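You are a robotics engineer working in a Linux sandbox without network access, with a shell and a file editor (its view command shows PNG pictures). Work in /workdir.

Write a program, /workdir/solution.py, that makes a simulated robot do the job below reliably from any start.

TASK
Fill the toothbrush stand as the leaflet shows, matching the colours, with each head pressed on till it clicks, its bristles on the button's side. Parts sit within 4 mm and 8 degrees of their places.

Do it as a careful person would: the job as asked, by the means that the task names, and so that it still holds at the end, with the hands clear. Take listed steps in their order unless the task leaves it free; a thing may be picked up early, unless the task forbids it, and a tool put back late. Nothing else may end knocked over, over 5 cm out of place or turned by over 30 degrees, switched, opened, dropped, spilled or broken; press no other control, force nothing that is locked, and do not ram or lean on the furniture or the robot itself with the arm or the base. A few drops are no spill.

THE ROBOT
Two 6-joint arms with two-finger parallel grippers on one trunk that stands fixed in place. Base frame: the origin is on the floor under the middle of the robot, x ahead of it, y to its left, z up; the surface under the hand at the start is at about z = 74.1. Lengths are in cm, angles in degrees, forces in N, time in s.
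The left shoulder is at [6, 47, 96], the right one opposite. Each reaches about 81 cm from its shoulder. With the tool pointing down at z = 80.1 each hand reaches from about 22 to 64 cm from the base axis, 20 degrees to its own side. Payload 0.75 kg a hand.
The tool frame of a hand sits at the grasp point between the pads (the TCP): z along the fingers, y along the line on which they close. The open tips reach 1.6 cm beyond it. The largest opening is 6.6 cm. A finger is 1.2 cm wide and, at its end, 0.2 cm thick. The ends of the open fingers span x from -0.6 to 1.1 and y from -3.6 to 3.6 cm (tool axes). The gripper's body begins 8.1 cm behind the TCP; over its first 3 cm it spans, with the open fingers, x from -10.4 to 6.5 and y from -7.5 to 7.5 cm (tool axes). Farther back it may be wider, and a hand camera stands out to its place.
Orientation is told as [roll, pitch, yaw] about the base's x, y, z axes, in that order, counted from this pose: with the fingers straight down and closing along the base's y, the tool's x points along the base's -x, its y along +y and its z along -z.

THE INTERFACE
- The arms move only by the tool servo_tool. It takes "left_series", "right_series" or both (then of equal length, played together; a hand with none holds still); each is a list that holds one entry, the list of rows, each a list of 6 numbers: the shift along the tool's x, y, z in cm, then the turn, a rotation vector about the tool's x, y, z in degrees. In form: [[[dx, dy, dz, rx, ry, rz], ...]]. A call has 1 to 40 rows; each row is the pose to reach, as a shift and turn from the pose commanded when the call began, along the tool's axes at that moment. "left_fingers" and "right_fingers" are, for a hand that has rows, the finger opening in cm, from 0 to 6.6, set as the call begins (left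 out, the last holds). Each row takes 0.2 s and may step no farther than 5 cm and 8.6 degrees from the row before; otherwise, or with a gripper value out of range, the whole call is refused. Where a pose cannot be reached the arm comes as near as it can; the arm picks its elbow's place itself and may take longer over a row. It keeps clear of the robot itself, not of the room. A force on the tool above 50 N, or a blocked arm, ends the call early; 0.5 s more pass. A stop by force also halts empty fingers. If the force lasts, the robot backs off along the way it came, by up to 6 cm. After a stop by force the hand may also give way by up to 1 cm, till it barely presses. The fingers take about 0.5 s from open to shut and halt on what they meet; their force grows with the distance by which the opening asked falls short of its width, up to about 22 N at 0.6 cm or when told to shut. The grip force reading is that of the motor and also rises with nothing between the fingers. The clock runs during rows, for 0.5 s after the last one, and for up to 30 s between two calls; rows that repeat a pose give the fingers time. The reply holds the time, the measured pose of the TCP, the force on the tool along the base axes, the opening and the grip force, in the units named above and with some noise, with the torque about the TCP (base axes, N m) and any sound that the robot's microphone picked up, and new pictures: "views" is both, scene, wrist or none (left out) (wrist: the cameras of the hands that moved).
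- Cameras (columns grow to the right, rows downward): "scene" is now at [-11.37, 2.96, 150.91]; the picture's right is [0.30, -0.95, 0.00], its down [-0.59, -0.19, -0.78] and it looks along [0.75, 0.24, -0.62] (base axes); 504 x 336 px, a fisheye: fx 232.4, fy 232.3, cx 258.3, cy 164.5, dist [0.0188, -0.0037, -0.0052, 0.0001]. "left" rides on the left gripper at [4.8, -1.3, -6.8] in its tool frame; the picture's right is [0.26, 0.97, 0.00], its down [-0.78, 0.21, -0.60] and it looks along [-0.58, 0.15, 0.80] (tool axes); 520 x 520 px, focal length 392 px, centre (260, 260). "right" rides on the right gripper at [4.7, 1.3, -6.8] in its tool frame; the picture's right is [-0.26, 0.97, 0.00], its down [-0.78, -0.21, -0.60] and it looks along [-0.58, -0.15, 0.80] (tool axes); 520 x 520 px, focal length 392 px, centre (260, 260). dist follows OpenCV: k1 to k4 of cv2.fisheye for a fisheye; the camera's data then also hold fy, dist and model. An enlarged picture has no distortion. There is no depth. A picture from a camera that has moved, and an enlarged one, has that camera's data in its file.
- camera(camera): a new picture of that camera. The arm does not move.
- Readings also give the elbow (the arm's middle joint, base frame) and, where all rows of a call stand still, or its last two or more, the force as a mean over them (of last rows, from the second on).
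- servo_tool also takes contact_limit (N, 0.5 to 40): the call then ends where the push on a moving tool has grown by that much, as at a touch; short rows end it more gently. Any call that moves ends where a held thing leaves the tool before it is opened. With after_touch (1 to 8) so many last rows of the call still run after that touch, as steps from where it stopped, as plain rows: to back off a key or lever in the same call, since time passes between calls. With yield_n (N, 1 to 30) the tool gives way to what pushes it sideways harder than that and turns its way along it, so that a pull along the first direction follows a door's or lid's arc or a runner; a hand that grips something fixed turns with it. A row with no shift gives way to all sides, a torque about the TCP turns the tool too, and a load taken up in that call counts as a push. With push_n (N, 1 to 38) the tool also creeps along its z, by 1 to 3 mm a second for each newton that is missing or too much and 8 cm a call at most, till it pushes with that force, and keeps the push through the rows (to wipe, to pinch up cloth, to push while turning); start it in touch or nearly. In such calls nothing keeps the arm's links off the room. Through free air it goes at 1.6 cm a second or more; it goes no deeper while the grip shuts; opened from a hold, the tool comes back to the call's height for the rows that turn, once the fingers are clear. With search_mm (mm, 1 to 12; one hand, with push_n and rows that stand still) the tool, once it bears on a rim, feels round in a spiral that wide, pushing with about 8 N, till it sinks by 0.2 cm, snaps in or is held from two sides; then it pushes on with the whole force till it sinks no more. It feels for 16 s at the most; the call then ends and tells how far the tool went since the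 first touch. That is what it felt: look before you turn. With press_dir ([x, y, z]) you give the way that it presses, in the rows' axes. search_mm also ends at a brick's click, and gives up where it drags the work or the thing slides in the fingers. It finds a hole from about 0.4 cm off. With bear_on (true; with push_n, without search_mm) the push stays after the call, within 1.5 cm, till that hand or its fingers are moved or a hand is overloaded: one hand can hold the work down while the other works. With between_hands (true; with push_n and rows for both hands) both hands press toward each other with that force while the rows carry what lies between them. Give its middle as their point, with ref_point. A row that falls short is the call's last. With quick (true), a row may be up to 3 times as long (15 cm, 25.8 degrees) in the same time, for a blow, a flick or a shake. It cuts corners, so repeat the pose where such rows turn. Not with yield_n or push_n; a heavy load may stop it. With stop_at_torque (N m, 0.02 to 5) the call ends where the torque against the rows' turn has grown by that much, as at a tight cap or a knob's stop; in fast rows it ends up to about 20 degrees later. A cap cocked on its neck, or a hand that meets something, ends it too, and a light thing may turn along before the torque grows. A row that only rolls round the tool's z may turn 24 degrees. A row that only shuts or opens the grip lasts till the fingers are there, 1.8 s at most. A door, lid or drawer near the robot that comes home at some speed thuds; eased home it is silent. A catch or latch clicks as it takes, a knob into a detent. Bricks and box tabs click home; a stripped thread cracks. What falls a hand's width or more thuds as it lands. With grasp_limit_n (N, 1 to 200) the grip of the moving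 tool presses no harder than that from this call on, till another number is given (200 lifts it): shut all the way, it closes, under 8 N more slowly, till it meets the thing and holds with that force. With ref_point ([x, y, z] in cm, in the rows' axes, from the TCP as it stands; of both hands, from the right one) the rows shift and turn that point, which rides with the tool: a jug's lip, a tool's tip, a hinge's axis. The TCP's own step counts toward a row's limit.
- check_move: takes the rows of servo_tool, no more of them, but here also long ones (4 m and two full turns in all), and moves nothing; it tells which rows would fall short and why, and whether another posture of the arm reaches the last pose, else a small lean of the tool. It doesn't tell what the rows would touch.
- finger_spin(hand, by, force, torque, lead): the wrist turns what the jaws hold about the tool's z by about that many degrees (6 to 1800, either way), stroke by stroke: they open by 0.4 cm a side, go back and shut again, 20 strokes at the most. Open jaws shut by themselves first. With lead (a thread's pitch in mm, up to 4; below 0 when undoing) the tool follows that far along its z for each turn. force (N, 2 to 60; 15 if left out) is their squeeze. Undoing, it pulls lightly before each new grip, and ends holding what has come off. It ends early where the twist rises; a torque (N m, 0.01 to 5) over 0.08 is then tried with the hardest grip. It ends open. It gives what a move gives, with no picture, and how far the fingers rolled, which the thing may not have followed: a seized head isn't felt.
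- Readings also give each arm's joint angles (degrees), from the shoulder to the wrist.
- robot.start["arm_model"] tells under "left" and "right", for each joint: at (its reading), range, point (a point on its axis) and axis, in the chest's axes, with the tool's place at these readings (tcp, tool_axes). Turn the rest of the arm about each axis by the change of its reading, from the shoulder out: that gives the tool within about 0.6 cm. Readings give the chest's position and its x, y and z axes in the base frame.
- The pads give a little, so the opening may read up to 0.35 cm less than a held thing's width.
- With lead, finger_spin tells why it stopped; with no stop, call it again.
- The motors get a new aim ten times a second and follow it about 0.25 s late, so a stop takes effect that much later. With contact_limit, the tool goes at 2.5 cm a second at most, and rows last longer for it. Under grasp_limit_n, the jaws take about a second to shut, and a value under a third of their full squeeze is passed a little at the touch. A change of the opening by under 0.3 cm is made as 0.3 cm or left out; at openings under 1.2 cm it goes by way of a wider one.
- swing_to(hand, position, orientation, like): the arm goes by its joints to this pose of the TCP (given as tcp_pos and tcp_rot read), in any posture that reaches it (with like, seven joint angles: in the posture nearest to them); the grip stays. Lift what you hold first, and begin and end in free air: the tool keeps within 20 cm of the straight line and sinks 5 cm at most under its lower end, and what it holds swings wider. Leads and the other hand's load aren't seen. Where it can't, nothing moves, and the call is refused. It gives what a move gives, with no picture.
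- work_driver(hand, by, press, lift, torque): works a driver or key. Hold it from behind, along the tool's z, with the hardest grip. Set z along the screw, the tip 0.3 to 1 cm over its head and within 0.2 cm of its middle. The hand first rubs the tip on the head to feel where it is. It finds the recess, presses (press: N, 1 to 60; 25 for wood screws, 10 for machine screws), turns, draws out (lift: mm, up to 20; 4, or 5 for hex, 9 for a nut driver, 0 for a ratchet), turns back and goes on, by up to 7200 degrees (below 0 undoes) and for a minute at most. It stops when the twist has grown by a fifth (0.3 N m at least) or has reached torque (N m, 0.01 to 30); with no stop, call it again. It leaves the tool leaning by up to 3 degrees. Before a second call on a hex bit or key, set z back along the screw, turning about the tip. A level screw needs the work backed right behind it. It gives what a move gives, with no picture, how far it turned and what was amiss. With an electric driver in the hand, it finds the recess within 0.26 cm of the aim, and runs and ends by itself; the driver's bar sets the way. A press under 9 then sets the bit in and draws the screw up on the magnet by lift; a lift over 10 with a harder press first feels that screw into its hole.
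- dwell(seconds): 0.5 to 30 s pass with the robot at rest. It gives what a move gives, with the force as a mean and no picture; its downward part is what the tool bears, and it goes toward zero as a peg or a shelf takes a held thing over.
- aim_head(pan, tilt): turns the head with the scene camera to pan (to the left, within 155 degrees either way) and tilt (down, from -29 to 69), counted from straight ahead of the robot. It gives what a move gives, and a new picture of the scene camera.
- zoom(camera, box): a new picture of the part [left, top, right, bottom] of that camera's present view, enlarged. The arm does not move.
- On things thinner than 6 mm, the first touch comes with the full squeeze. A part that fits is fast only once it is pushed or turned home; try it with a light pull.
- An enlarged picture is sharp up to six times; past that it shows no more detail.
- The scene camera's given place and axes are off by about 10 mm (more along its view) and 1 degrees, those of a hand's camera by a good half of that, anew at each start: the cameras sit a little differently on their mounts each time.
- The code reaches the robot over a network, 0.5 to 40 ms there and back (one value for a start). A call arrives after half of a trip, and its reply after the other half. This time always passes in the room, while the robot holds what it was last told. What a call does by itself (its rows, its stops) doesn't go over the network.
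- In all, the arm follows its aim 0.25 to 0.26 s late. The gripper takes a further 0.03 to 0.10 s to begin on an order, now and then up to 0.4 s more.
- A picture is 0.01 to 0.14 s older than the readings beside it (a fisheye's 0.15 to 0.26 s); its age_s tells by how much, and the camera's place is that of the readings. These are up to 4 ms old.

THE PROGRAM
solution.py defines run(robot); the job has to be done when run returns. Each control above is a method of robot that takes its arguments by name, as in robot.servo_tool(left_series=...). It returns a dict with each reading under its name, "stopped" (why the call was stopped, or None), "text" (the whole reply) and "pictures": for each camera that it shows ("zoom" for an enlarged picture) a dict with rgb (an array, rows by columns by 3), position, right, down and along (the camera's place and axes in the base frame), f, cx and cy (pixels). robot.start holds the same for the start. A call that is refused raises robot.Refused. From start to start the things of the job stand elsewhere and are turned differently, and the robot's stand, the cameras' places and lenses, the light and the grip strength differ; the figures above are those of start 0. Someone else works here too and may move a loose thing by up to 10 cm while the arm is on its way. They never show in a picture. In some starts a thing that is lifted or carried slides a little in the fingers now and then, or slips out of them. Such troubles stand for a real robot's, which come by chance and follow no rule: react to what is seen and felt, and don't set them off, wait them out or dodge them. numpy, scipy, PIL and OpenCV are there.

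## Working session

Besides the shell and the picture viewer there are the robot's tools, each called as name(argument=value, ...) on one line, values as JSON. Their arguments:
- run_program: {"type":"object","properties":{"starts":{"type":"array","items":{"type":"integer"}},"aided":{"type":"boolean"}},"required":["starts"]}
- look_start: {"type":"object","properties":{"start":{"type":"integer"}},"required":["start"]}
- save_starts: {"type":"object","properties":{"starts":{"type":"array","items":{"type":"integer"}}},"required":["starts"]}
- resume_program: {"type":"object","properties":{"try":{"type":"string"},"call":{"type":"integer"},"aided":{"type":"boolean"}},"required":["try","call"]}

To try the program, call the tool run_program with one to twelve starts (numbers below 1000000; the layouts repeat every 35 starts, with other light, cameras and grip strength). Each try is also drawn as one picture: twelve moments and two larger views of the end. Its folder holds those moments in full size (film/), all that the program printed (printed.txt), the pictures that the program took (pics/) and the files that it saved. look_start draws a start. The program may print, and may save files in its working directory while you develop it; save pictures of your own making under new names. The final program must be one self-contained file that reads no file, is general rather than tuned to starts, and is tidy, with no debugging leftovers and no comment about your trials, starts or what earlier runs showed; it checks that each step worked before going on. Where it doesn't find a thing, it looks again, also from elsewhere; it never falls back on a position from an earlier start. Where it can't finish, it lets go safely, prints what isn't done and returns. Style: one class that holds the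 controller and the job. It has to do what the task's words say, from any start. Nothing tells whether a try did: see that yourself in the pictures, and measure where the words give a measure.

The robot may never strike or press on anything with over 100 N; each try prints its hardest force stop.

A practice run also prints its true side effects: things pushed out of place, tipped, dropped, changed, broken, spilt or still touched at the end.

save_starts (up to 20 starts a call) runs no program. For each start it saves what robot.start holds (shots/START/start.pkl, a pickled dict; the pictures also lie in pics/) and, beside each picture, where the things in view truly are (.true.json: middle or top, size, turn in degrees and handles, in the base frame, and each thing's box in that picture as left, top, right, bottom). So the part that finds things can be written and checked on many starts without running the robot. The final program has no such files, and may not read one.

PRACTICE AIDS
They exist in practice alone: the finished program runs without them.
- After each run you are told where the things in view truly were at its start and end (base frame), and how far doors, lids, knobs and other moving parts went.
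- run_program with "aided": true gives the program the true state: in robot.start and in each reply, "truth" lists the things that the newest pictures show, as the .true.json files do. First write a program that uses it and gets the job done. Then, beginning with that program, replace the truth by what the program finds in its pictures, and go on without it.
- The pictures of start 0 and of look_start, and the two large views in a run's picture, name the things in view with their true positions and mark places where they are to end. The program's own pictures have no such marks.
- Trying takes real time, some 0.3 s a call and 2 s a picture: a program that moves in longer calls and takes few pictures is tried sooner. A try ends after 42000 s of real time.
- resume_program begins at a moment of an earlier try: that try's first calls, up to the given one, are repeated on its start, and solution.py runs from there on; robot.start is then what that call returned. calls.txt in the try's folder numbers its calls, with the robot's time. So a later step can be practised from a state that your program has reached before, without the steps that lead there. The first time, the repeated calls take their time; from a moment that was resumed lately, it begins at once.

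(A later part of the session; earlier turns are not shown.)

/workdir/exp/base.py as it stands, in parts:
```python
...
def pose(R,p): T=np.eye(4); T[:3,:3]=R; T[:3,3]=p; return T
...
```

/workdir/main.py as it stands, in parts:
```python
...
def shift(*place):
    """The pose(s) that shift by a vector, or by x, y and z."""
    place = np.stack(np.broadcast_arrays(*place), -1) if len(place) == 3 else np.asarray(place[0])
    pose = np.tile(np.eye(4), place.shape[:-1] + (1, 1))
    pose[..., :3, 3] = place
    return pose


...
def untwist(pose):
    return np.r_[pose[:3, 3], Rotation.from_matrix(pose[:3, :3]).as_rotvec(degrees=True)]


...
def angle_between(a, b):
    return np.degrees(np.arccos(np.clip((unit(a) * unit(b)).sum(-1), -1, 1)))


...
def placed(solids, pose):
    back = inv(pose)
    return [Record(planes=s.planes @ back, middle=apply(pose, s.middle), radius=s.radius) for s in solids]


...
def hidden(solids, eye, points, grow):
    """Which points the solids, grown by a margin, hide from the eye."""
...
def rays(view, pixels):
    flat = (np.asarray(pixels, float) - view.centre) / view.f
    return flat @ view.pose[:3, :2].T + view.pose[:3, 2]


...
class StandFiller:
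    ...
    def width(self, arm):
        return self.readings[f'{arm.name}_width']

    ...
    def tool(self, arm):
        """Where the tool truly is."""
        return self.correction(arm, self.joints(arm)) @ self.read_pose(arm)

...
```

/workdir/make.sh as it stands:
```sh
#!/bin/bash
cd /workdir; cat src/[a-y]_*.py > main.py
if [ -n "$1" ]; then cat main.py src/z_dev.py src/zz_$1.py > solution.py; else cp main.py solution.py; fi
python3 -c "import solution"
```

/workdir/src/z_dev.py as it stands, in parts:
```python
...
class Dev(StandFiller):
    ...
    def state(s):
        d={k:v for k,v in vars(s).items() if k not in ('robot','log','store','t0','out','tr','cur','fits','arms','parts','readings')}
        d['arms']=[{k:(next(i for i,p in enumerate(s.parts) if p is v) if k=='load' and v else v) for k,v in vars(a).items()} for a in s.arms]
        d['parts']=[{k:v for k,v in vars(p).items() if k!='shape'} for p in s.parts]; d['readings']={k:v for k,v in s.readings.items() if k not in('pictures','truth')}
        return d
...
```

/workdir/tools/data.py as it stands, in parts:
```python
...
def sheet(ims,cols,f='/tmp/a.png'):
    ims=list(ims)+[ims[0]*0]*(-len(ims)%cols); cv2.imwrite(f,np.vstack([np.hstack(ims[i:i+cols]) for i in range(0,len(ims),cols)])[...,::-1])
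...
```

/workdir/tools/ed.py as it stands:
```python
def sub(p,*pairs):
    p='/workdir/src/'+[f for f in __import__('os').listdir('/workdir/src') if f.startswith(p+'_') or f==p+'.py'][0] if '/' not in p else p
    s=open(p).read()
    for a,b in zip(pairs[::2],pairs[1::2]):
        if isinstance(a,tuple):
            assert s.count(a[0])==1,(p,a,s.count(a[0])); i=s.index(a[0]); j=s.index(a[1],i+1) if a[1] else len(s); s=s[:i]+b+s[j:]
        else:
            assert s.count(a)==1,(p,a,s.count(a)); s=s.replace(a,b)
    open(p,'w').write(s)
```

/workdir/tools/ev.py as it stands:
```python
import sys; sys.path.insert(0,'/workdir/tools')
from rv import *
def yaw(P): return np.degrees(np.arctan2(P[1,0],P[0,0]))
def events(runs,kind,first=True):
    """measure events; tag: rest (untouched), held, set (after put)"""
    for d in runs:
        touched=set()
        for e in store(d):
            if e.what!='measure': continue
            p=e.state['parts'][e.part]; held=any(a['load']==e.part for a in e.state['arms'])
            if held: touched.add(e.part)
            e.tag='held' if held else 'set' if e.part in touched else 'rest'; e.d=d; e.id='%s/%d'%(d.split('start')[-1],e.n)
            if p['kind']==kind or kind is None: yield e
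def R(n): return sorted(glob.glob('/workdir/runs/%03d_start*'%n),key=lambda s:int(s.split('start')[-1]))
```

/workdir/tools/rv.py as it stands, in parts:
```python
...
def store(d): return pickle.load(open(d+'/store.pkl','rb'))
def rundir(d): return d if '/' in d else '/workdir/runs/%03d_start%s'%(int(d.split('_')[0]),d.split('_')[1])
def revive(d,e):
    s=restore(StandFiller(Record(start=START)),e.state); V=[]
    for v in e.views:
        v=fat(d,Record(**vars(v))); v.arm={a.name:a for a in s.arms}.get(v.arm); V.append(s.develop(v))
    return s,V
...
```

```bash
cd /workdir; cat src/e_look.py; cat tools/rv.py tools/cov.py tools/heads.py; ls runs | tr '\n' ' '; nproc
```

```text
    # ------------------------------------------------------------------------ looking

    def photo(self, arm=None, box=None):
        """A picture of an arm's camera, or of the scene camera, with its calibrated pose."""
        name = arm.name if arm else 'scene'
        reply = self.call('camera', camera=name) if box is None else self.call('zoom', camera=name, box=list(map(float, box)))
        picture = reply['pictures'][name if box is None else 'zoom']
        view = Record(rgb=np.array(picture['rgb'], np.uint8), f=picture['f'], told=camera_pose(picture), arm=arm,
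                      centre=np.array([picture['cx'], picture['cy']]) - 0.5, joints=self.joints(arm) if arm else None,
                      robot=TRUNK + [s for a in self.arms for s in self.arm_solids(a, camera=a is not arm)])
        return self.develop(view)

    def develop(self, view):
        view.pose = self.view_pose(view)
        view.colours = blur(view.rgb, 0.6) / self.white.get(view.arm.name if view.arm else 'scene', 1)
        return view

    def view_pose(self, view):
        if view.arm:
            return self.correction(view.arm, view.joints) @ view.told @ view.arm.mount
        return view.told @ self.scene_mount

    def zoom_box(self, arm, points):
        """The square in a camera's picture that takes in the points, or None if they are out of view."""
        lens = arm.lens if arm else self.lens
        pose = self.tool(arm) @ arm.camera @ arm.mount if arm else camera_pose(lens) @ self.scene_mount
        seen = apply(inv(pose), points)
        flat = seen[:, :2] / np.maximum(seen[:, 2:], 0.1)
        if lens.get('model') == 'fisheye':
            flat = cv2.fisheye.distortPoints(flat[None], np.eye(3), np.array(lens['dist'], float))[0]
        pixels, frame = flat * lens['f'] + (lens['cx'], lens['cy']), np.array(np.shape(lens['rgb'])[1::-1])
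        low, high = np.clip(pixels.min(0), 0, frame), np.clip(pixels.max(0), 0, frame)
        if (high - low).min() < 2:
            return None
        half = np.clip((high - low).max(), frame.max() / 6, frame.min() - 1) / 2
        middle = np.clip((low + high) / 2, half + 0.1, frame - half - 0.1)
        return np.r_[middle - half, middle + half]

    def panorama(self):
        """A sharp picture of the whole table, pieced together from enlargements of the scene camera."""
        middle, side = np.array([self.lens['cx'], self.lens['cy'] - 10]), np.shape(self.lens['rgb'])[1] / 6
        wide = self.photo(box=np.r_[middle - (1.8 * side, side), middle + (1.8 * side, side)])
        view = Record(**{**vars(wide), 'f': 1250.0, 'centre': np.array([920.0, 500.0])})
        frame = (1840, 880)

        def spread(tile, image):
            scale = view.f / tile.f
            return cv2.warpAffine(image.astype(np.float32), np.c_[scale * np.eye(2), view.centre - scale * tile.centre], frame)

        rough = spread(wide, wide.rgb)
        total, weights = rough * 1e-3, np.full(frame[::-1], 1e-3, np.float32)
        for place in grid((-1.3, -0.44, 0.44, 1.3), (-0.43, 0.43)):
            tile = self.photo(box=np.r_[middle + (place - 0.5) * side, middle + (place + 0.5) * side])
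            rows, columns = (ramp(np.minimum(np.arange(n), np.arange(n)[::-1]), 2, 25) for n in tile.rgb.shape[:2])
            weight, image = spread(tile, np.outer(rows, columns)), spread(tile, tile.rgb)
            usable = (weight > 0.5) & (rough[..., 1] > 30) & (np.maximum(rough, image).max(2) < 235)
            gain = rough[usable].sum() / image[usable].sum() if usable.any() else 1
            total += image * (gain * weight[..., None])
            weights += weight
        view.rgb = np.clip(total / weights[..., None] + 0.5, 0, 255).astype(np.uint8)
        return self.develop(view)

    def viewpoints(self, arm, point, distances, count=2500):
        """Clear postures in which the hand's camera shows the point above its fingers."""
        def draw(low, high):
            return self.random.uniform(low, high, count)

        cameras = (shift(point) @ turn(Z, draw(-180, 180)) @ turn(Y, draw(125, 178)) @ shift(0, 0, -draw(*distances))
                   @ turn(Z, draw(20, 160)) @ turn(X, -17))
        joints = self.joints_for(arm, cameras @ inv(arm.camera @ arm.mount))
        joints = joints[joint_room(joints) > 6]
        return joints[self.clearance(arm, joints, hand_balls(WIDEST), self.obstacles(arm), 2.5) > 2]

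    def find_stand(self):
        """Folds the arms out of the view and finds the stand with the scene camera."""
        for arm in self.arms:
            joints = self.joints(arm)
            arm.rest = np.array([-15.0, -28, 112, 0, 75, 0])
            self.sweep(arm, [np.array([joints[0], -25, 100, 0, 100, joints[5]]), arm.rest], WIDEST)
            self.anchor(arm)
        for pan, tilt in ((0, 52), (15, 48), (-15, 48)):
            self.lens = self.call('aim_head', pan=pan, tilt=tilt)['pictures']['scene']
            self.call('dwell', seconds=0.5)
            view = self.panorama()
            _, self.stand, self.size = match_stand(view, TABLE_HEIGHT + MAT_THICKNESS + STAND_HEIGHT)
            if self.sight_stand(view, 18):
                return view
        raise RuntimeError('the stand is not to be seen')

    def against_stand(self, pose):
        pose = inv(self.stand) @ pose
        pose[:3, 3] /= self.size
        return pose

    def sight_stand(self, view, reach):
        view.sight = sight_holes(view, self.against_stand(view.pose), reach)
        return view.sight is not None

    def calibrate(self, scene):
        """Finds the arms' joint offsets, the cameras' mounts and the stand's pose and size from many views."""
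        stand, size, views = self.stand, self.size, [scene]
        arm_prior = [2, 2, 2, 3, 3, 3] + [0.2, 0.2, 0.2, 0.4, 0.4, 0.01] + [0.6, 0.6, 0.9, 0.4, 0.4, 0.4]
        prior = np.array([2, 2, 2, 3, 0.04] + [1, 1, 1.5, 1, 1, 1] + arm_prior * 2)

        def misfit(x):
            values = x * prior
            self.stand, self.size = stand @ shift(values[:3]) @ turn(Z, values[3]), size * (1 + values[4])
            self.scene_mount = twist(values[5:11])
            for each, (offsets, base, mount) in zip(self.arms, values[11:].reshape(2, 3, 6)):
                each.offsets, each.base, each.mount = offsets, each.shoulder @ twist(base), twist(mount)
            return np.concatenate([x] + [v.sight.weight @ untwist(inv(v.sight.pose) @ self.against_stand(self.view_pose(v)))
                                         for v in views])

        self.unknown = placed([solid(grid((-80, 80), (-90, 90), (-20, 16))), solid(grid((9, 80), (-45, 45), (-20, 30)))], stand)
        estimate = np.zeros(len(prior))
        for arm in self.arms:
            options = self.viewpoints(arm, stand[:3, 3], (24, 38), 12000)
            options = options[(np.abs(options[:, [3, 5]]).max(1) < 95) & (options[:, 4] < 100)]
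            weight, seen = np.array([2, 1.5, 1.5, 0.7, 1, 0.7]), 0
            for _ in range(3):
                tour = [options[self.random.integers(len(options))]]
                while len(tour) < 11 - seen:
                    tour.append(options[norm((options[:, None] - tour) * weight, axis=2).min(1).argmax()])
                while tour:
                    self.travel(arm, tour.pop(norm(tour - self.joints(arm), axis=1).argmin()))
                    view = self.photo(arm)
                    if self.sight_stand(view, 75 if seen < 3 else 36):
                        views.append(view)
                        seen += 1
                        estimate = least_squares(misfit, estimate, max_nfev=3).x
                        misfit(estimate)
                if seen >= 9:
                    break
            else:
                raise RuntimeError(f'the {arm.name} camera does not make out the stand')
            aside = np.array([27, stand[Y, 3] / 3 - 44 * arm.sign, 109])
            toward = stand[:3, 3] - aside
            arm.rest = self.joints_for(arm, shift(aside) @ turn(Z, np.degrees(np.arctan2(toward[Y], toward[X]))) @ turn(Y, 140))
            self.park(arm)
        misfit(least_squares(misfit, estimate, loss='soft_l1', f_scale=3, max_nfev=12).x)
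        mat = self.on_stand(grid((-8.5, -10), range(-12, 13), [-STAND_HEIGHT]))
        for arm in (None, *self.arms):
            places = [(v, project(v, mat, self.view_pose(v))) for v in views if v.arm is arm]
            rgb = np.vstack([sample(blur(v.rgb, 2), pixels)[in_frame(v, pixels, 0)] for v, pixels in places]) + 1
            self.white[arm.name if arm else 'scene'] = np.float32(np.median(rgb / rgb.mean(1, keepdims=True), 0) / MAT_COLOUR)
        return [self.develop(view) for view in views]

    def on_stand(self, points):
        """Where points lie that are given against the stand of unit size."""
        return apply(self.stand, self.size * np.asarray(points, float))

    def find_furniture(self, scene, views):
        """Enters the stand, the mat, the table and the leaflet as things to keep clear of."""
        xs, ys = np.arange(-25, 15, 0.1), np.arange(-44, 44, 0.1)
        rgb = sample(scene.colours, project(scene, self.on_stand(grid(xs, ys, [-STAND_HEIGHT]))).reshape(len(xs), len(ys), 2))
        change = np.log((blur(rgb, 1) + 5) / (np.median(rgb[np.abs(xs + 9) < 1][:, np.abs(ys) < 15], (0, 1)) + 5))
        mat = (change.mean(2) < 0.45) & (np.ptp(change, axis=2) < 0.16)
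        front, back = xs[list(middle_run(mat[:, np.abs(np.abs(ys) - 23) < 8].mean(1) > 0.3, np.searchsorted(xs, -9)))]
        right, left = ys[list(middle_run((mat[(xs > front) & (xs < back)].mean(0) > 0.2) | (np.abs(ys) < 25), len(ys) // 2))]
        self.mat = np.array([[front, right], [max(back, STAND_X[1]), left]])
        self.mat_top = self.stand[Z, 3] - self.size * STAND_HEIGHT
        self.table_top = self.mat_top - self.size * MAT_THICKNESS
        corners = grid(np.add(STAND_X, (1.5, -1.5)), np.add(STAND_Y, (1.5, -1.5)), (-STAND_HEIGHT, 0))
        self.screens = [solid(*self.on_stand(corners + 1.5 * turn(Z, np.arange(0, 360, 30))[:, None, :3, 0])), self.find_leaflet(views)]
        self.ground = [solid(self.on_stand(grid(*self.mat.T, (-5, -STAND_HEIGHT)))),
                       solid(grid((0, 150), (-120, 120), (50, self.table_top)))]

    def find_leaflet(self, views):
        """A solid for the leaflet on its board: the steep plane behind the stand that bears the most print."""
        points = apply(inv(self.stand), feature_points(views))
        points = points[(np.abs(points - (28, 0, 16)) < (22, 55, 18)).all(1)]
        best = np.zeros(len(points), bool)
        for a, b, c in self.random.choice(points, (300, 3)) if len(points) else ():
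            normal = unit(np.cross(b - a, c - a))
            close = np.abs((points - a) @ normal) < 0.25
            if abs(normal[X]) > 0.5 and close.sum() > best.sum():
                best = close
        if best.sum() < 40:
            return placed([solid(grid((14, 40), (-18, 18), (-5, 28)))], self.stand)[0]
        points = points[best]
        normal = np.linalg.svd(points - points.mean(0), full_matrices=False)[2][2]
        along = unit(np.cross(UP, normal))
        upward = np.cross(normal, along)
        places = np.sort((points - points.mean(0)) @ along)
        first, last = middle_run(np.r_[places[4:] - places[:-4] < 3], len(places) // 2)
        heights = np.array([-5, max(np.percentile(points[:, Z], 99) + 3, 24)]) - points[:, Z].mean()
        face = points.mean(0) + grid((places[first] - 1.5, places[last + 4] + 1.5), heights / upward[Z]) @ [along, upward]
        return placed([solid(face, face * (1, 1, 0) + (3, 0, -5))], self.stand)[0]

    def survey(self, views, spots, count):
        """More pictures from each hand, chosen to show the spots that the views so far show least."""
        solids, taken = self.screens + self.part_solids(), []

        def shown(view, blockers):
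            eye = view.pose[:3, 3]
            return (in_frame(view, project(view, spots), 25) & ~hidden(blockers, eye, spots, 0)) * ramp(norm(spots - eye, axis=1), 75, 35)

        seen = sum(shown(view, view.robot + solids) for view in views)
        fingers = [s for side, finger in zip((-1, 1), FINGERS) for s in placed(finger, shift(0, side * WIDEST / 2, 0))]
        for arm in self.arms:
            for _ in range(count):
                need = 0.45 ** seen * (1.2 - ramp(arm.sign * spots[:, Y], -10, 10))
                options = np.vstack([self.viewpoints(arm, spot, (30, 46), 500)[:8]
                                     for spot in self.random.choice(spots, 25, p=need / need.sum())])
                gains = [shown(Record(pose=tool @ arm.camera, f=arm.lens['f'], centre=(arm.lens['cx'], arm.lens['cy']),
                                      rgb=arm.lens['rgb']), placed(fingers, tool) + solids) for tool in self.true(arm, options)]
                if gains:
                    best = np.argmax(np.array(gains) @ need)
                    self.travel(arm, options[best], WIDEST)
                    taken.append(self.photo(arm))
                    seen = seen + gains[best]
            self.park(arm)
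        return taken
"""rv.py rundir n [n ...]: the views of the measurements at those calls with the fitted outline"""
import sys; sys.path.insert(0,'/workdir/tools')
from data import *
exec(open('/workdir/src/z_dev.py').read())
START=pickle.load(open('/workdir/shots/0/start.pkl','rb'))
@functools.lru_cache(3)
def store(d): return pickle.load(open(d+'/store.pkl','rb'))
def rundir(d): return d if '/' in d else '/workdir/runs/%03d_start%s'%(int(d.split('_')[0]),d.split('_')[1])
def revive(d,e):
    s=restore(StandFiller(Record(start=START)),e.state); V=[]
    for v in e.views:
        v=fat(d,Record(**vars(v))); v.arm={a.name:a for a in s.arms}.get(v.arm); V.append(s.develop(v))
    return s,V
def pics(d,e,size=300,pad=1.5):
    s,V=revive(d,e); p=s.parts[e.part]; f=getattr(e,'fit',None); P=f.pose if f else p.pose; ims=[]
    for v in V:
        pts=[(outline(q.shape,P if q is p else q.pose,v,s.screens+s.part_solids([q])).pixels,(0,255,0) if q is p else (255,0,0)) for q in s.parts if q.pose is not None and norm(q.pose[:2,3]-P[:2,3])<2]
        if v.arm and norm(v.pose[:3,3]-P[:3,3])<22:
            im=cv2.resize(v.rgb,(size,size),interpolation=cv2.INTER_AREA); k=size/v.rgb.shape[0]
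            for u,c in pts:
                for q in (u+.5)*k: im[int(q[1]),int(q[0])]=c
            im=im[::-1,::-1].copy()
        else: im=crop(v,apply(P,grid((-2,2),(-2,2),(-1,p.shape.height+1))),size,pad,pts,'%d %s %s'%(e.n,p.name,'' if f else 'NONE')); im=im[::-1,::-1] if v.arm else im
        ims.append(im)
    return ims+[np.zeros((size,size,3),np.uint8)]*(-len(ims)%3)
if __name__=='__main__':
    ims=[]
    for a in sys.argv[1:]:
        if '_' in a: d=rundir(a)
        else: ims+=pics(d,[e for e in store(d) if e.n==int(a) and e.what=='measure'][0],260,1.15)
    sheet(ims,6)
import sys; sys.path.insert(0,'/workdir/tools')
from ev import *
rng=np.random.default_rng(0); kind=sys.argv[2]; rows={}
for e in events([d for n in sys.argv[1].split(',') for d in R(int(n))],None if kind=='all' else kind):
    if kind=='all' and rng.random()>.15: continue
    s,V=revive(e.d,e); p=s.parts[e.part]; near,wide=np.array([[0.2, 0.2, 0.2, 2.5, 2.5, 5], [0.6, 0.6, 0.6, 10, 10, 10]])
    f=s.fit(p,p.pose,V,near); a=rng.uniform(0,6.3); Q=shift(2.6*np.cos(a),2.6*np.sin(a),0)@p.pose
    g=s.fit(p,s.fit(p,Q,V,wide).pose,V,near); back=norm(g.pose[:3,3]-f.pose[:3,3])<.5
    rows.setdefault((p.kind,e.tag) if kind=='all' else (e.d[-7:],e.tag),[]).append([f.edges,f.colours]+([np.nan]*3 if back else [g.edges,g.colours,g.quality])+[f.quality])
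for k,v in sorted(rows.items()): v=np.array(v); print(k,len(v),'true e,c min',v[:,:2].min(0),'med',np.median(v[:,:2],0),'qmin %.2f'%v[:,5].min(),'false med',np.nanmedian(v[:,2:5],0),'max',np.nanmax(v[:,2:5],0))
import sys,re,glob
for d in sys.argv[1:]:
    a,b=d.split('_'); L=open('/workdir/runs/%03d_start%s/dev.txt'%(int(a),b)).read().split('\n'); on=False; out=''
    print('==',d)
    for l in L:
        if 'CARRY' in l:
            if out: print(out)
            on='CARRY head' in l; out=re.sub(r' from.*tilt',' t',l).replace('CARRY head','') if on else ''
        elif on:
            m=re.findall(r'\[([^\]]*)\]',l)
            if ' lower ' in l or ' press ' in l: out+=' %s%.2f/%.0f'%('p' if 'press' in l else '',float(m[0].split()[2]),float(m[2].split(',')[2]))
            elif 'heard' in l or 'servo_tool' in l: out+=' <'+m[0][:60]+'>' if m else l[:80]
            elif 'measure' in l: out+=' M'+('!' if 'NONE' in l else '')
            elif 'SITS' in l: out+=' SITS '+l.split('head')[1]
            elif 'TROUBLE' in l: out+=' TROUBLE '+l.split(':')[1][-30:]
            elif ' put ' in l: out+=' put'+l.split('put')[1].split()[0]
    if out: print(out)
017_start3 018_start1 018_start10 018_start11 018_start12 018_start13 018_start2 018_start4 018_start5 018_start6 018_start9 020_start14 020_start16 020_start18 020_start36 020_start40 020_start44 020_start45 020_start46 020_start7 021_start40 old20_8 2
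```

```bash
cd /workdir; export OMP_NUM_THREADS=1 OPENBLAS_NUM_THREADS=1; cat > /tmp/e1.py <<'EOF'
import sys; sys.path.insert(0,'/workdir/tools')
from ed import sub
sub('b', ("    'floss': [(np.eye(4)","    'handle': [(np.eye(4)"),
"""    'floss': [(np.eye(4), [(0, 0, 'teal'), (0, 1.79, 'teal'), (0.05, 1.83, 'teal'), (3.5, 1.83, 'white'),
                           (4.53, 1.83, 'white'), (4.77, 1.52, 'white'), (4.77, 0, None)])],
    'timer': [(np.eye(4), [(0, 0, 'purple'), (0, 1.34, 'purple'), (0.08, 1.42, 'purple'), (1.1, 1.42, 'purple'),
                           (1.1, 1.28, 'glass'), (6.9, 1.28, 'purple'), (6.9, 1.42, 'purple'), (7.92, 1.42, 'purple'),
                           (8.0, 1.34, 'purple'), (8.0, 0, None)])],
    'mug': [(np.eye(4), [(0, 0, 'orange'), (0, 2.33, 'orange'), (0.15, 2.39, 'orange'), (2.2, 2.39, 'orange'),
                         (7.5, 2.76, 'orange'), (7.5, 2.55, 'orange'), (0.4, 2.2, 'orange'), (0.4, 0, None)])],
""")
EOF
python3 /tmp/e1.py && ./make.sh full; cat tools/stats.py; cat tools/data.py; time python3 tools/cov.py 18,20 all
```

```text
import re,glob,numpy as np
np.set_printoptions(precision=2,suppress=True,linewidth=200)
R={}
for f in glob.glob('runs/%03d_*/dev.txt'%int(__import__('sys').argv[1])):
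    for b in open(f).read().split('s CARRY')[1:]:
        k=re.match(r' (?:\w+ )?(ring|handle|floss|timer|mug|tube|cover|head)',b).group(1); m=re.search(r'width (\S+) (\d+)',b)
        if not m: continue
        D=[np.array(x.split(),float) for x in re.findall(r'measure [^\[\n]*\[([^\]]*)\]',b[m.end():])]
        S=re.search(r'SITS[^\[]*\[([^\]]*)\]',b)
        if len(D)>=3 and S: R.setdefault((k,int(m.group(2))),[]).append([float(m.group(1)),norm(D[0][:3]) if 0 else np.linalg.norm(D[0][:3]),np.linalg.norm(D[0][3:5]),np.linalg.norm(D[1][:3]),np.linalg.norm(D[1][3:5]),len(D)-3,np.linalg.norm(np.array(S.group(1).split(),float)[:3]),b.count('hover')])
print('width, d1 pos, d1 tilt, d2 pos, d2 tilt, retries, final, lineups')
for k in sorted(R): A=np.array(R[k]); print(k,len(A),A.mean(0),A.max(0),A[:,0].min())
import sys,glob,pickle,json,time; sys.path.insert(0,'/workdir')
from main import *
np.set_printoptions(precision=2, suppress=True, linewidth=220)
NAMES={'toothbrush handle':'handle','marker ring':'ring','head cover':'cover','toothpaste':'tube','floss':'floss','timer':'timer','mug':'mug','new brush':'head'}
def kind_of(n):
    for k,v in NAMES.items():
        if k in n: return v,(n.split()[0] if v in('handle','ring') else None)
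    return None,None
import functools
@functools.lru_cache(None)
def picmap(d):
    L=pickle.load(open(d+'/log.pkl','rb')); fs=sorted((f for f in glob.glob(d+'/pics/*.png') if '/000_' not in f),key=lambda f:int(f.split('/')[-1].split('_')[0]))
    return dict(zip([i for i,l in enumerate(L) if i and l[2]['pictures']],fs))
def picfile(d,n): return picmap(d)[n]
def fat(d,v):
    v.rgb=cv2.imread(d+'/'+v.file if hasattr(v,'file') else picfile(d,v.n))[...,::-1].copy(); return v
def load(d):
    _,st,scene,cal,sur=pickle.load(open(d+'/store.pkl','rb'))[0]; L=pickle.load(open(d+'/log.pkl','rb')); T=[]
    for l in L:
        for t in l[2].get('truth',[]):
            if not any(t['name']==u['name'] and norm(np.subtract(t['centre'],u['centre']))<.5 for u in T): T.append(t)
    return Record(d=d,**st,scene=fat(d,scene),cal=[fat(d,v) for v in cal],sur=[fat(d,v) for v in sur],truth=[t for t in T if kind_of(t["name"])[0]])
DIRS=sorted(glob.glob('/workdir/data/start*'),key=lambda s:int(s.split('start')[-1]))
def crop(v,P,size=200,pad=1.25,pts=(),label=''):
    uv=project(v,P); c=(uv.min(0)+uv.max(0))/2; w=(uv.max(0)-uv.min(0)).max()*pad+6; k=size/w
    A=np.c_[k*np.eye(2),size/2-k*c]; im=cv2.warpAffine(v.rgb,A,(size,size),flags=cv2.INTER_CUBIC)
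    for p,col in pts:
        for q in p@A[:,:2].T+A[:,2]:
            if 0<=q[0]<size-1 and 0<=q[1]<size-1: im[int(q[1]+.5),int(q[0]+.5)]=col
    for i,t in enumerate(label.split('\n')): cv2.putText(im,t,(1,10+11*i),0,.36,(255,255,0))
    return im
def sheet(ims,cols,f='/tmp/a.png'):
    ims=list(ims)+[ims[0]*0]*(-len(ims)%cols); cv2.imwrite(f,np.vstack([np.hstack(ims[i:i+cols]) for i in range(0,len(ims),cols)])[...,::-1])
def prep(D):
    top=apply(D.stand,D.size*grid((-8.5,-10),range(-12,13),[-2.7])); D.white={}
    for a in (None,'left','right'):
        c=np.vstack([sample(blur(v.rgb,2),project(v,top))[in_frame(v,project(v,top),0)] for v in [D.scene]+D.cal if v.arm==a])+1; D.white[a]=np.float32(np.median(c/c.mean(1,keepdims=True),0)/MAT_COLOUR)
    D.views=[D.scene]+D.cal+D.sur
    for v in D.views: v.robot[1]=TRUNK[1]
    for v in D.views: v.colours=blur(v.rgb,.6)/D.white[v.arm]
    D.block=placed([solid(D.size*grid(STAND_X,STAND_Y,(-2.6,0)))],D.stand); return D
def offline(D):
    s=StandFiller(Record(start=pickle.load(open('/workdir/shots/0/start.pkl','rb')))); s.stand,s.size,s.scene_mount=D.stand,D.size,D.scene_mount
    for a,b in zip(s.arms,D.arms): vars(a).update(b)
    return s
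def align(A,B):
    x=least_squares(lambda x:(apply(twist(x),A-A.mean(0))+A.mean(0)-B).ravel(),np.zeros(6),loss='cauchy',f_scale=.1); return x.fun.reshape(-1,3)
('cover', 'held') 26 true e,c min [0.45 0.5 ] med [0.5  0.81] qmin 0.23 false med [0.19 0.59 0.11] max [0.29 0.86 0.25]
('cover', 'rest') 9 true e,c min [0.39 0.5 ] med [0.47 0.87] qmin 0.19 false med [0.18 0.65 0.1 ] max [0.26 0.8  0.16]
('cover', 'set') 15 true e,c min [0.34 0.49] med [0.48 0.65] qmin 0.23 false med [0.2  0.55 0.11] max [0.27 0.76 0.17]
('floss', 'held') 8 true e,c min [0.46 0.91] med [0.52 0.96] qmin 0.43 false med [0.17 0.62 0.11] max [0.31 0.89 0.24]
('floss', 'rest') 4 true e,c min [0.39 0.74] med [0.45 0.83] qmin 0.31 false med [0.06 0.46 0.03] max [0.08 0.58 0.05]
('floss', 'set') 3 true e,c min [0.42 0.73] med [0.53 0.81] qmin 0.34 false med [0.07 0.47 0.03] max [0.08 0.62 0.05]
('handle', 'held') 42 true e,c min [0.45 0.62] med [0.63 0.95] qmin 0.31 false med [0.18 0.62 0.11] max [0.26 0.88 0.2 ]
('handle', 'rest') 31 true e,c min [0.52 0.77] med [0.65 0.96] qmin 0.43 false med [0.2  0.53 0.08] max [0.24 0.86 0.21]
('handle', 'set') 59 true e,c min [0.45 0.6 ] med [0.6  0.95] qmin 0.32 false med [0.14 0.52 0.08] max [0.28 0.86 0.22]
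('head', 'held') 45 true e,c min [0.22 0.5 ] med [0.61 0.94] qmin 0.14 false med [0.19 0.78 0.1 ] max [0.4  1.   0.36]
('head', 'rest') 12 true e,c min [0.58 0.88] med [0.61 0.97] qmin 0.51 false med [0.18 0.59 0.09] max [0.24 0.82 0.16]
('head', 'set') 24 true e,c min [0.11 0.5 ] med [0.61 0.94] qmin 0.05 false med [0.19 0.53 0.1 ] max [0.35 0.93 0.22]
('mug', 'held') 5 true e,c min [0.39 0.8 ] med [0.56 0.97] qmin 0.35 false med [0.23 0.83 0.19] max [0.26 0.87 0.22]
('mug', 'rest') 6 true e,c min [0.44 0.9 ] med [0.6  0.98] qmin 0.40 false med [0.23 0.85 0.19] max [0.26 0.91 0.24]
('mug', 'set') 3 true e,c min [0.65 0.98] med [0.66 1.  ] qmin 0.64 false med [0.13 0.56 0.07] max [0.15 0.57 0.09]
('ring', 'held') 23 true e,c min [0.47 0.67] med [0.63 0.94] qmin 0.33 false med [0.07 0.02 0.  ] max [0.22 0.43 0.1 ]
('ring', 'rest') 22 true e,c min [0.02 0.  ] med [0.62 0.91] qmin 0.00 false med [0.03 0.   0.  ] max [0.2  0.48 0.1 ]
('ring', 'set') 9 true e,c min [0.52 0.79] med [0.75 0.96] qmin 0.42 false med [0.08 0.1  0.01] max [0.4  0.61 0.24]
('timer', 'held') 8 true e,c min [0.49 0.6 ] med [0.61 0.88] qmin 0.30 false med [0.11 0.2  0.02] max [0.28 0.68 0.19]
('timer', 'rest') 6 true e,c min [0.48 0.7 ] med [0.61 0.92] qmin 0.34 false med [0.1  0.27 0.03] max [0.32 0.68 0.22]
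('timer', 'set') 4 true e,c min [0.75 0.91] med [0.79 0.97] qmin 0.68 false med [0.13 0.23 0.05] max [0.26 0.53 0.11]
('tube', 'held') 13 true e,c min [0.14 0.63] med [0.47 0.91] qmin 0.10 false med [0.18 0.38 0.07] max [0.38 0.82 0.29]
('tube', 'rest') 4 true e,c min [0.39 0.73] med [0.48 0.92] qmin 0.34 false med [0.2  0.39 0.07] max [0.29 0.82 0.24]
('tube', 'set') 7 true e,c min [0.59 0.89] med [0.63 0.96] qmin 0.53 false med [0.22 0.63 0.15] max [0.4  0.97 0.39]
real	1m38.078s
user	1m33.230s
sys	0m1.469s
```

```bash
cd /workdir; export OMP_NUM_THREADS=1 OPENBLAS_NUM_THREADS=1; cat > /tmp/t.py <<'EOF'
import sys; sys.path.insert(0,'/workdir/tools')
from ev import *
e=store(rundir('20_45'))[-1]
seen=set()
for t in e.truth:
    if t['name'] not in seen and ('head' in t['name'] or 'stand' in t['name'] or 'blue' in t['name']): print({k:v for k,v in t.items() if k!='box'}); seen.add(t['name'])
EOF
python3 /tmp/t.py | cut -c1-330; ls runs/020_start45 | grep -v pano | head -20; grep -h "CARRY head\|SITS head" runs/020_start45/dev.txt
```

```text
{'name': 'blue toothbrush handle', 'centre': [44.1, 6.0, 83.1], 'size': [2.9, 2.9, 14.7], 'yaw': -94.0, 'tilt': 0, 'foot_top_z': [75.8, 90.5]}
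{'name': 'blue marker ring', 'centre': [44.0, 6.0, 88.1], 'size': [1.8, 1.8, 0.9], 'yaw': -11.0, 'tilt': 0, 'foot_top_z': [87.7, 88.6]}
{'name': 'brush head cover', 'centre': [44.1, 6.1, 91.1], 'size': [2.9, 2.8, 9.5], 'yaw': 94.0, 'tilt': 0, 'foot_top_z': [86.3, 95.9]}
calls.txt
dev.txt
film
film.png
log.pkl
pics
printed.txt
solution.py
store.pkl
#721 1060s CARRY head left cost 0.2 grip h2.9 tilt 15 from [37.15 19.93 75.28] tilt 0.2 yaw -2
#760 1121s  SITS head True [-0.06 -0.11 -0.02 -0.02  0.15  0.6 ]
#773 1130s CARRY head right cost 0.3 grip h2.8 tilt 8 from [ 34.7  -25.87  75.28] tilt 0.3 yaw -3
#814 1207s  SITS head True [ 0.04 -0.01 -0.06 -0.11 -0.25 -0.01]
#827 1216s CARRY head left cost 0.4 grip h2.9 tilt 15 from [36.85 14.46 75.28] tilt 0.2 yaw -2
#867 1285s  SITS head True [ 0.04 -0.02  0.07 -0.71 -0.56 -4.25]
#880 1293s CARRY head right cost 0.2 grip h2.9 tilt 15 from [ 35.   -20.38  75.28] tilt 0.2 yaw -3
#916 1348s  SITS head True [ 0.03  0.01 -0.03  0.66 -0.88  6.85]
```

```bash
cd /workdir; export OMP_NUM_THREADS=1 OPENBLAS_NUM_THREADS=1; cat > tools/hyaw.py <<'EOF'
import sys; sys.path.insert(0,'/workdir/tools')
from ev import *
rows=[]
for n in sys.argv[1].split(','):
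  for d in R(int(n)):
    last=None; first=None
    for e in store(d):
        if e.what!='measure' or e.state['parts'][e.part]['kind']!=sys.argv[2]: continue
        a=[a for a in e.state['arms'] if a['load']==e.part]; f=getattr(e,'fit',None)
        if a and f:
            last=(e,a[0],f); first=first or last
        elif last and f and not a:
            if e.state['parts'][e.part]['place'].hole is not None:
                g=inv(last[1]['hold']); off=untwist(inv(e.state['parts'][e.part]['pose'])@f.pose)
                d0=untwist(inv(first[0].state['parts'][e.part]['pose'])@first[2].pose)
                rows.append((angle_between(-g[:3,2],UP),'%s/%d head %4.0f roll0 %5.1f seen %.1f doubt %.1f | final %5.1f doubt %.1f seen %.1f'%(d.split('/')[-1][1:].replace('start',''),last[0].n,np.degrees(np.arctan2(-g[0,1],g[1,1])),d0[5],last[2].seen,last[2].doubt[5],off[5],f.doubt[5],f.seen)))
            last=first=None
for t,r in sorted(rows): print('%3.0f'%t,r)
EOF
python3 tools/hyaw.py 18,20 head
```

```text
  1 18_6/741 head  -51 roll0   6.5 seen 1.1 doubt 2.5 | final  -0.0 doubt 1.7 seen 3.0
  2 20_7/832 head   76 roll0   1.1 seen 1.1 doubt 1.8 | final   0.5 doubt 1.0 seen 2.6
  5 20_36/886 head   31 roll0  -0.6 seen 1.2 doubt 1.6 | final  -2.2 doubt 1.1 seen 2.6
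  5 18_12/843 head  -71 roll0  -4.2 seen 1.0 doubt 4.5 | final  10.1 doubt 1.6 seen 2.6
  6 18_10/820 head   45 roll0   0.1 seen 1.1 doubt 2.5 | final  -4.7 doubt 1.7 seen 2.3
  6 20_36/785 head   89 roll0   1.0 seen 1.2 doubt 1.7 | final  -0.5 doubt 1.1 seen 2.6
  6 20_7/947 head    0 roll0  -0.0 seen 1.4 doubt 1.4 | final   0.1 doubt 1.1 seen 2.6
  7 18_13/827 head   44 roll0   0.6 seen 0.9 doubt 2.7 | final  -2.9 doubt 1.6 seen 2.9
  7 18_1/712 head   89 roll0   0.3 seen 1.3 doubt 2.5 | final  -2.2 doubt 1.4 seen 2.6
  7 20_44/893 head  -89 roll0  -0.7 seen 1.1 doubt 1.8 | final   0.0 doubt 1.1 seen 2.6
  7 20_45/802 head   45 roll0  -0.1 seen 0.5 doubt 2.5 | final  -0.0 doubt 1.1 seen 2.6
  8 20_46/2223 head  -74 roll0  -0.2 seen 1.0 doubt 2.0 | final  -2.0 doubt 1.3 seen 2.6
  8 20_16/783 head   75 roll0   0.4 seen 1.2 doubt 1.9 | final  -0.1 doubt 1.1 seen 3.0
  8 20_46/2167 head  -91 roll0  -0.0 seen 1.0 doubt 1.9 | final   0.4 doubt 1.2 seen 2.6
  9 18_5/747 head   76 roll0  -1.3 seen 1.1 doubt 2.5 | final   0.5 doubt 1.4 seen 2.6
 11 18_13/893 head  -76 roll0  -0.7 seen 1.2 doubt 4.1 | final  -3.9 doubt 1.6 seen 3.0
 13 18_10/924 head   26 roll0   4.5 seen 1.1 doubt 2.4 | final  -2.3 doubt 1.6 seen 2.3
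 13 20_45/747 head  -44 roll0   0.0 seen 1.1 doubt 1.4 | final   0.6 doubt 1.1 seen 2.5
 13 20_45/905 head   30 roll0  -0.1 seen 0.6 doubt 2.5 | final   6.9 doubt 1.1 seen 2.4
 14 18_10/870 head  -72 roll0  -3.3 seen 1.3 doubt 3.0 | final  -0.1 doubt 1.4 seen 3.0
 14 20_7/887 head   61 roll0  -0.4 seen 1.2 doubt 2.0 | final   0.6 doubt 1.1 seen 2.6
 14 20_14/959 head   47 roll0  -0.8 seen 1.1 doubt 1.9 | final   2.6 doubt 1.1 seen 2.8
 15 20_18/971 head   16 roll0   0.4 seen 1.1 doubt 1.5 | final  -1.1 doubt 1.3 seen 2.8
 15 20_45/856 head  -71 roll0  -2.1 seen 1.1 doubt 2.0 | final  -4.3 doubt 1.0 seen 3.0
 15 20_18/917 head  -61 roll0   0.9 seen 0.9 doubt 2.0 | final   2.5 doubt 1.1 seen 2.6
 16 20_16/884 head   16 roll0  -1.1 seen 0.8 doubt 1.5 | final  -0.7 doubt 1.2 seen 2.1
 17 18_10/761 head  -61 roll0   1.2 seen 1.4 doubt 3.1 | final   3.0 doubt 1.6 seen 2.6
 19 18_4/886 head   48 roll0  -2.9 seen 1.3 doubt 2.7 | final  -2.3 doubt 1.9 seen 2.0
 19 20_14/794 head  -44 roll0  -0.7 seen 0.7 doubt 2.5 | final  -3.1 doubt 1.1 seen 2.4
 20 18_13/777 head   93 roll0  -2.4 seen 1.3 doubt 3.1 | final   0.2 doubt 1.4 seen 2.6
 21 20_14/850 head    0 roll0  -0.6 seen 0.6 doubt 2.2 | final   0.3 doubt 1.1 seen 2.1
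 21 20_14/902 head  -16 roll0   0.6 seen 0.8 doubt 1.7 | final  -0.5 doubt 1.1 seen 2.3
 21 20_18/803 head   45 roll0   0.3 seen 1.1 doubt 1.4 | final   0.2 doubt 1.0 seen 2.6
 22 20_46/2293 head   30 roll0  -0.1 seen 1.2 doubt 1.7 | final  -0.4 doubt 1.1 seen 2.6
 22 20_16/726 head    1 roll0  -0.5 seen 0.4 doubt 2.3 | final   1.3 doubt 1.1 seen 1.9
 23 18_12/704 head   64 roll0  11.6 seen 1.2 doubt 3.5 | final  -0.1 doubt 1.7 seen 2.6
 23 20_36/835 head   58 roll0   2.6 seen 1.2 doubt 1.8 | final  -1.9 doubt 1.1 seen 2.4
 23 18_13/984 head   42 roll0   2.8 seen 1.0 doubt 3.0 | final  -3.7 doubt 1.7 seen 2.5
 23 18_1/809 head   54 roll0   5.9 seen 1.1 doubt 3.6 | final  -7.5 doubt 2.0 seen 2.0
 24 20_16/835 head   -2 roll0   1.3 seen 0.6 doubt 2.3 | final  -1.4 doubt 1.1 seen 2.5
 30 20_18/859 head   44 roll0   0.6 seen 1.5 doubt 1.5 | final  -0.4 doubt 1.0 seen 2.6
 30 20_7/777 head   45 roll0   0.5 seen 1.4 doubt 1.4 | final  -0.6 doubt 1.1 seen 1.9
 30 18_1/761 head   41 roll0   4.1 seen 1.3 doubt 2.6 | final  -3.4 doubt 1.7 seen 2.1
 30 20_46/2398 head  -60 roll0   0.0 seen 1.3 doubt 2.1 | final   2.7 doubt 1.4 seen 2.5
 33 18_5/802 head   38 roll0   6.4 seen 1.4 doubt 2.7 | final  -3.2 doubt 1.9 seen 1.7
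 35 20_36/736 head   65 roll0 -20.8 seen 2.0 doubt 1.6 | final  -1.9 doubt 1.1 seen 2.9
 37 20_44/776 head  -60 roll0   0.0 seen 1.5 doubt 1.5 | final   1.4 doubt 1.2 seen 2.4
 37 20_44/945 head  -16 roll0   0.6 seen 1.1 doubt 1.8 | final  -1.1 doubt 1.2 seen 1.7
 38 20_44/835 head   75 roll0  -1.9 seen 1.6 doubt 1.9 | final  -0.4 doubt 1.1 seen 2.6
 43 18_11/722 head   61 roll0  -1.4 seen 1.8 doubt 2.7 | final  -2.6 doubt 1.7 seen 2.5
```

```bash
cd /workdir; export OMP_NUM_THREADS=1 OPENBLAS_NUM_THREADS=1; sed -n '/^#880 /,/^#916/p' runs/020_start45/dev.txt | cut -c1-150; python3 tools/rv.py 20_45 893 905 20_18 859 20_45 856
```

```text
#880 1293s CARRY head right cost 0.2 grip h2.9 tilt 15 from [ 35.   -20.38  75.28] tilt 0.2 yaw -3
#884 1303s   measure head 3 d [ 0.03  0.03 -0.03  0.17 -0.14  0.29] e0.63 c0.91 s2.3
#885 1308s     creep [-0.37  0.12 -0.22 -0.14  0.17 -0.04] [-1.2, -2.8, 1.6]
#888 1308s   measure head 3 d [-0.    0.01  0.04 -0.05 -0.05 -0.2 ] e0.60 c0.89 s1.3
#889 1310s     creep [-0.13  0.03 -0.09 -0.13 -0.3   0.05] [0.6, 0.8, 1.7]
#890 1313s   width 1.23 200 21.8
#891 1315s     lift [-0.17 -0.11  1.93] [2.0, 1.9, -2.1]
#892 1316s     lift [-0.21  0.02  2.89] [-0.3, 0.3, -3.3]
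#895 1316s   measure head 3 d [ 0.1   0.06 -0.02  0.61 -0.83 -0.05] e0.61 c1.00 s0.4
#895 1316s  put 3 [ 42.96 -12.78  88.68] tilt 0.3 yaw -3
#899 1321s   measure head 3 d [ 0.07  0.04 -0.03  0.56 -0.77 -0.08] e0.70 c1.00 s0.6
#899 1321s   measure yellow handle 3 d [-0.01 -0.03  0.    0.02  0.08  0.5 ] e0.64 c0.96 s1.5
#900 1324s     hover [-0.17  0.05  2.52] [0.3 0.1 0.1] [0.0, 0.9, 2.2]
#901 1328s     hover [0.07 0.02 2.37] [ 0.3 -0.1  0.2] [-0.3, 0.5, 1.5]
#902 1332s     hover [-0.03  0.01  2.4 ] [ 0.4 -0.1  0.3] [0.0, 0.5, 1.4]
#905 1332s   measure head 3 d [-0.04 -0.03  0.01  0.02 -0.2  -0.08] e0.68 c0.98 s0.6
#905 1332s   measure yellow handle 3 d [-0.01 -0.   -0.    0.02 -0.01  0.42] e0.62 c0.97 s1.5
#906 1334s     press [-0.05 -0.09  1.62] [-0.2  0.1 -0.3] [0.1, 0.2, 0.4]
#907 1336s     press [0.05 0.02 1.17] [ 0.  -0.1 -0.1] [0.2, 0.3, 3.9]
#908 1337s     press [0.11 0.09 0.6 ] [ 0.5 -0.2 -0. ] [-0.6, -0.1, 4.4]
#909 1339s     press [0.24 0.1  0.42] [ 0.3 -0.7 -0. ] [-0.9, -0.4, 10.2]
#910 1340s servo_tool ['heard: snap']
#910 1340s     press [ 0.01  0.03 -0.03] [ 0.4 -0.3 -0.1] [-0.2, 0.7, 8.9]
#911 1341s     press [ 0.07  0.01 -0.02] [ 0.6 -0.7 -0.4] [2.5, 3.4, 3.9]
#916 1348s   measure head 3 d [ 0.03  0.01 -0.03  0.66 -0.88  6.85] e0.65 c0.96 s2.4Traceback (most recent call last):
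  File "/workdir/tools/rv.py", line 30, in <module>
    else: ims+=pics(d,[e for e in store(d) if e.n==int(a) and e.what=='measure'][0],260,1.15)
                      ~~~~~~~~~~~~~~~~~~~~~~~~~~~~~~~~~~~~~~~~~~~~~~~~~~~~~~~~~~^^^
IndexError: list index out of range
```

```bash
cd /workdir; export OMP_NUM_THREADS=1 OPENBLAS_NUM_THREADS=1; python3 tools/rv.py 20_45 895 905 20_18 859 20_45 856 20_44 776 945
```

```text
(no output)
```

View /tmp/a.png

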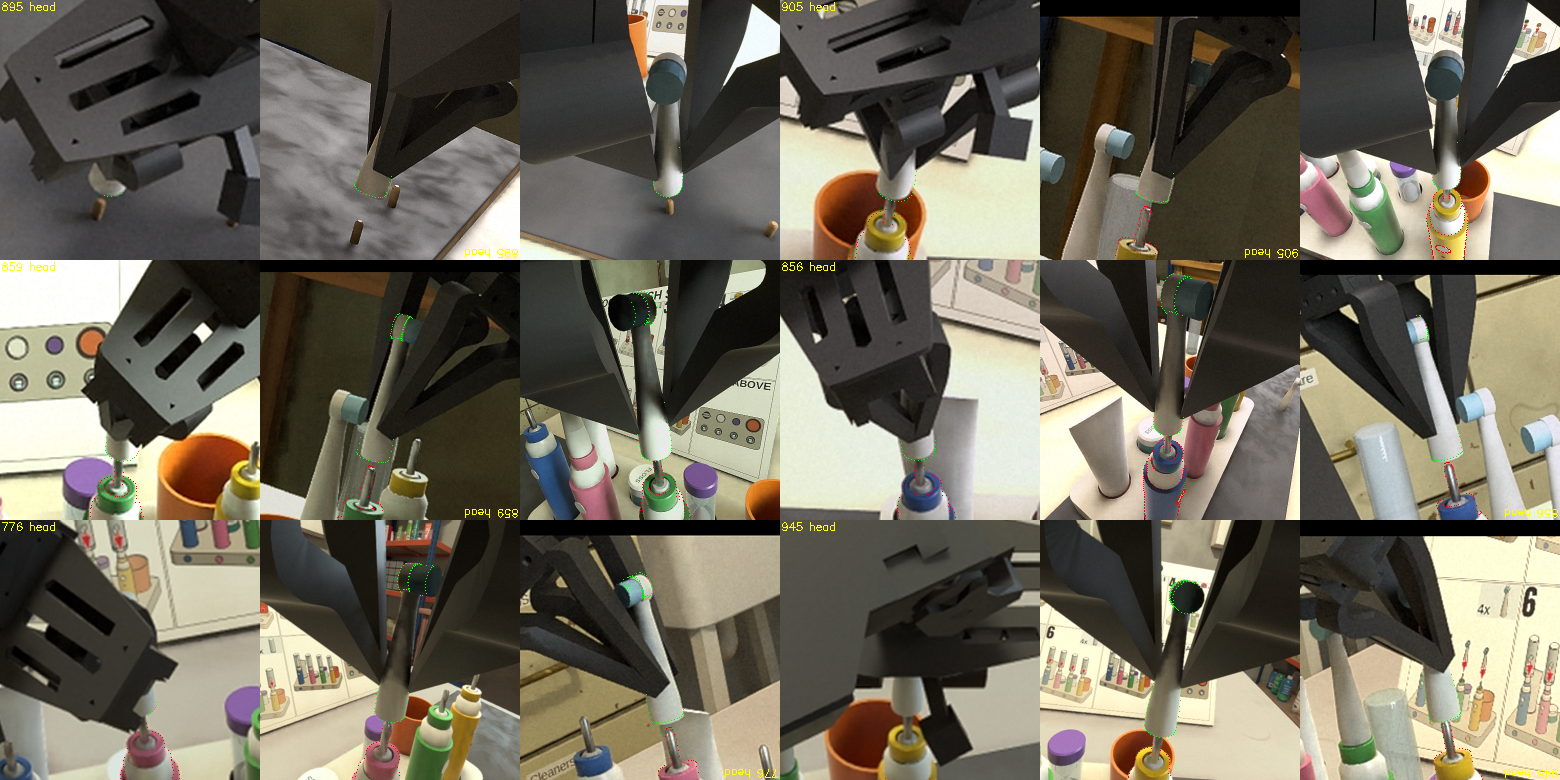

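```bash
cd /workdir; export OMP_NUM_THREADS=1 OPENBLAS_NUM_THREADS=1; cat > tools/fing.py <<'EOF'
import sys; sys.path.insert(0,'/workdir/tools')
from ev import *
ims=[]
for dd,n in [('20_45',905),('20_45',856),('20_18',859),('20_44',945)]:
    d=rundir(dd); e=[e for e in store(d) if e.n==n and e.what=='measure'][0]; s,V=revive(d,e); arm=[a for a in s.arms if a.load][0]
    for v in V[1:]:
        im=v.rgb.copy(); H,W=im.shape[:2]; px=np.stack(np.meshgrid(np.arange(W),np.arange(H)),-1).reshape(-1,2)
        im=(255*(im/255)**.6).astype(np.uint8)
        for side,f,c in zip((-1,1),FINGERS,((255,0,0),(0,255,0))):
            m=hidden(placed(f,s.tool(arm)@shift(0,side*s.width(arm)/2,0)),v.pose[:3,3],v.pose[:3,3]+200*rays(v,px),0).reshape(H,W).astype(np.uint8)
            cv2.drawContours(im,cv2.findContours(m,cv2.RETR_LIST,cv2.CHAIN_APPROX_NONE)[0],-1,c,1)
        ims.append(cv2.resize(im[::-1,::-1],(390,390),interpolation=cv2.INTER_AREA))
sheet(ims,4)
EOF
python3 tools/fing.py
```

```text
(no output)
```

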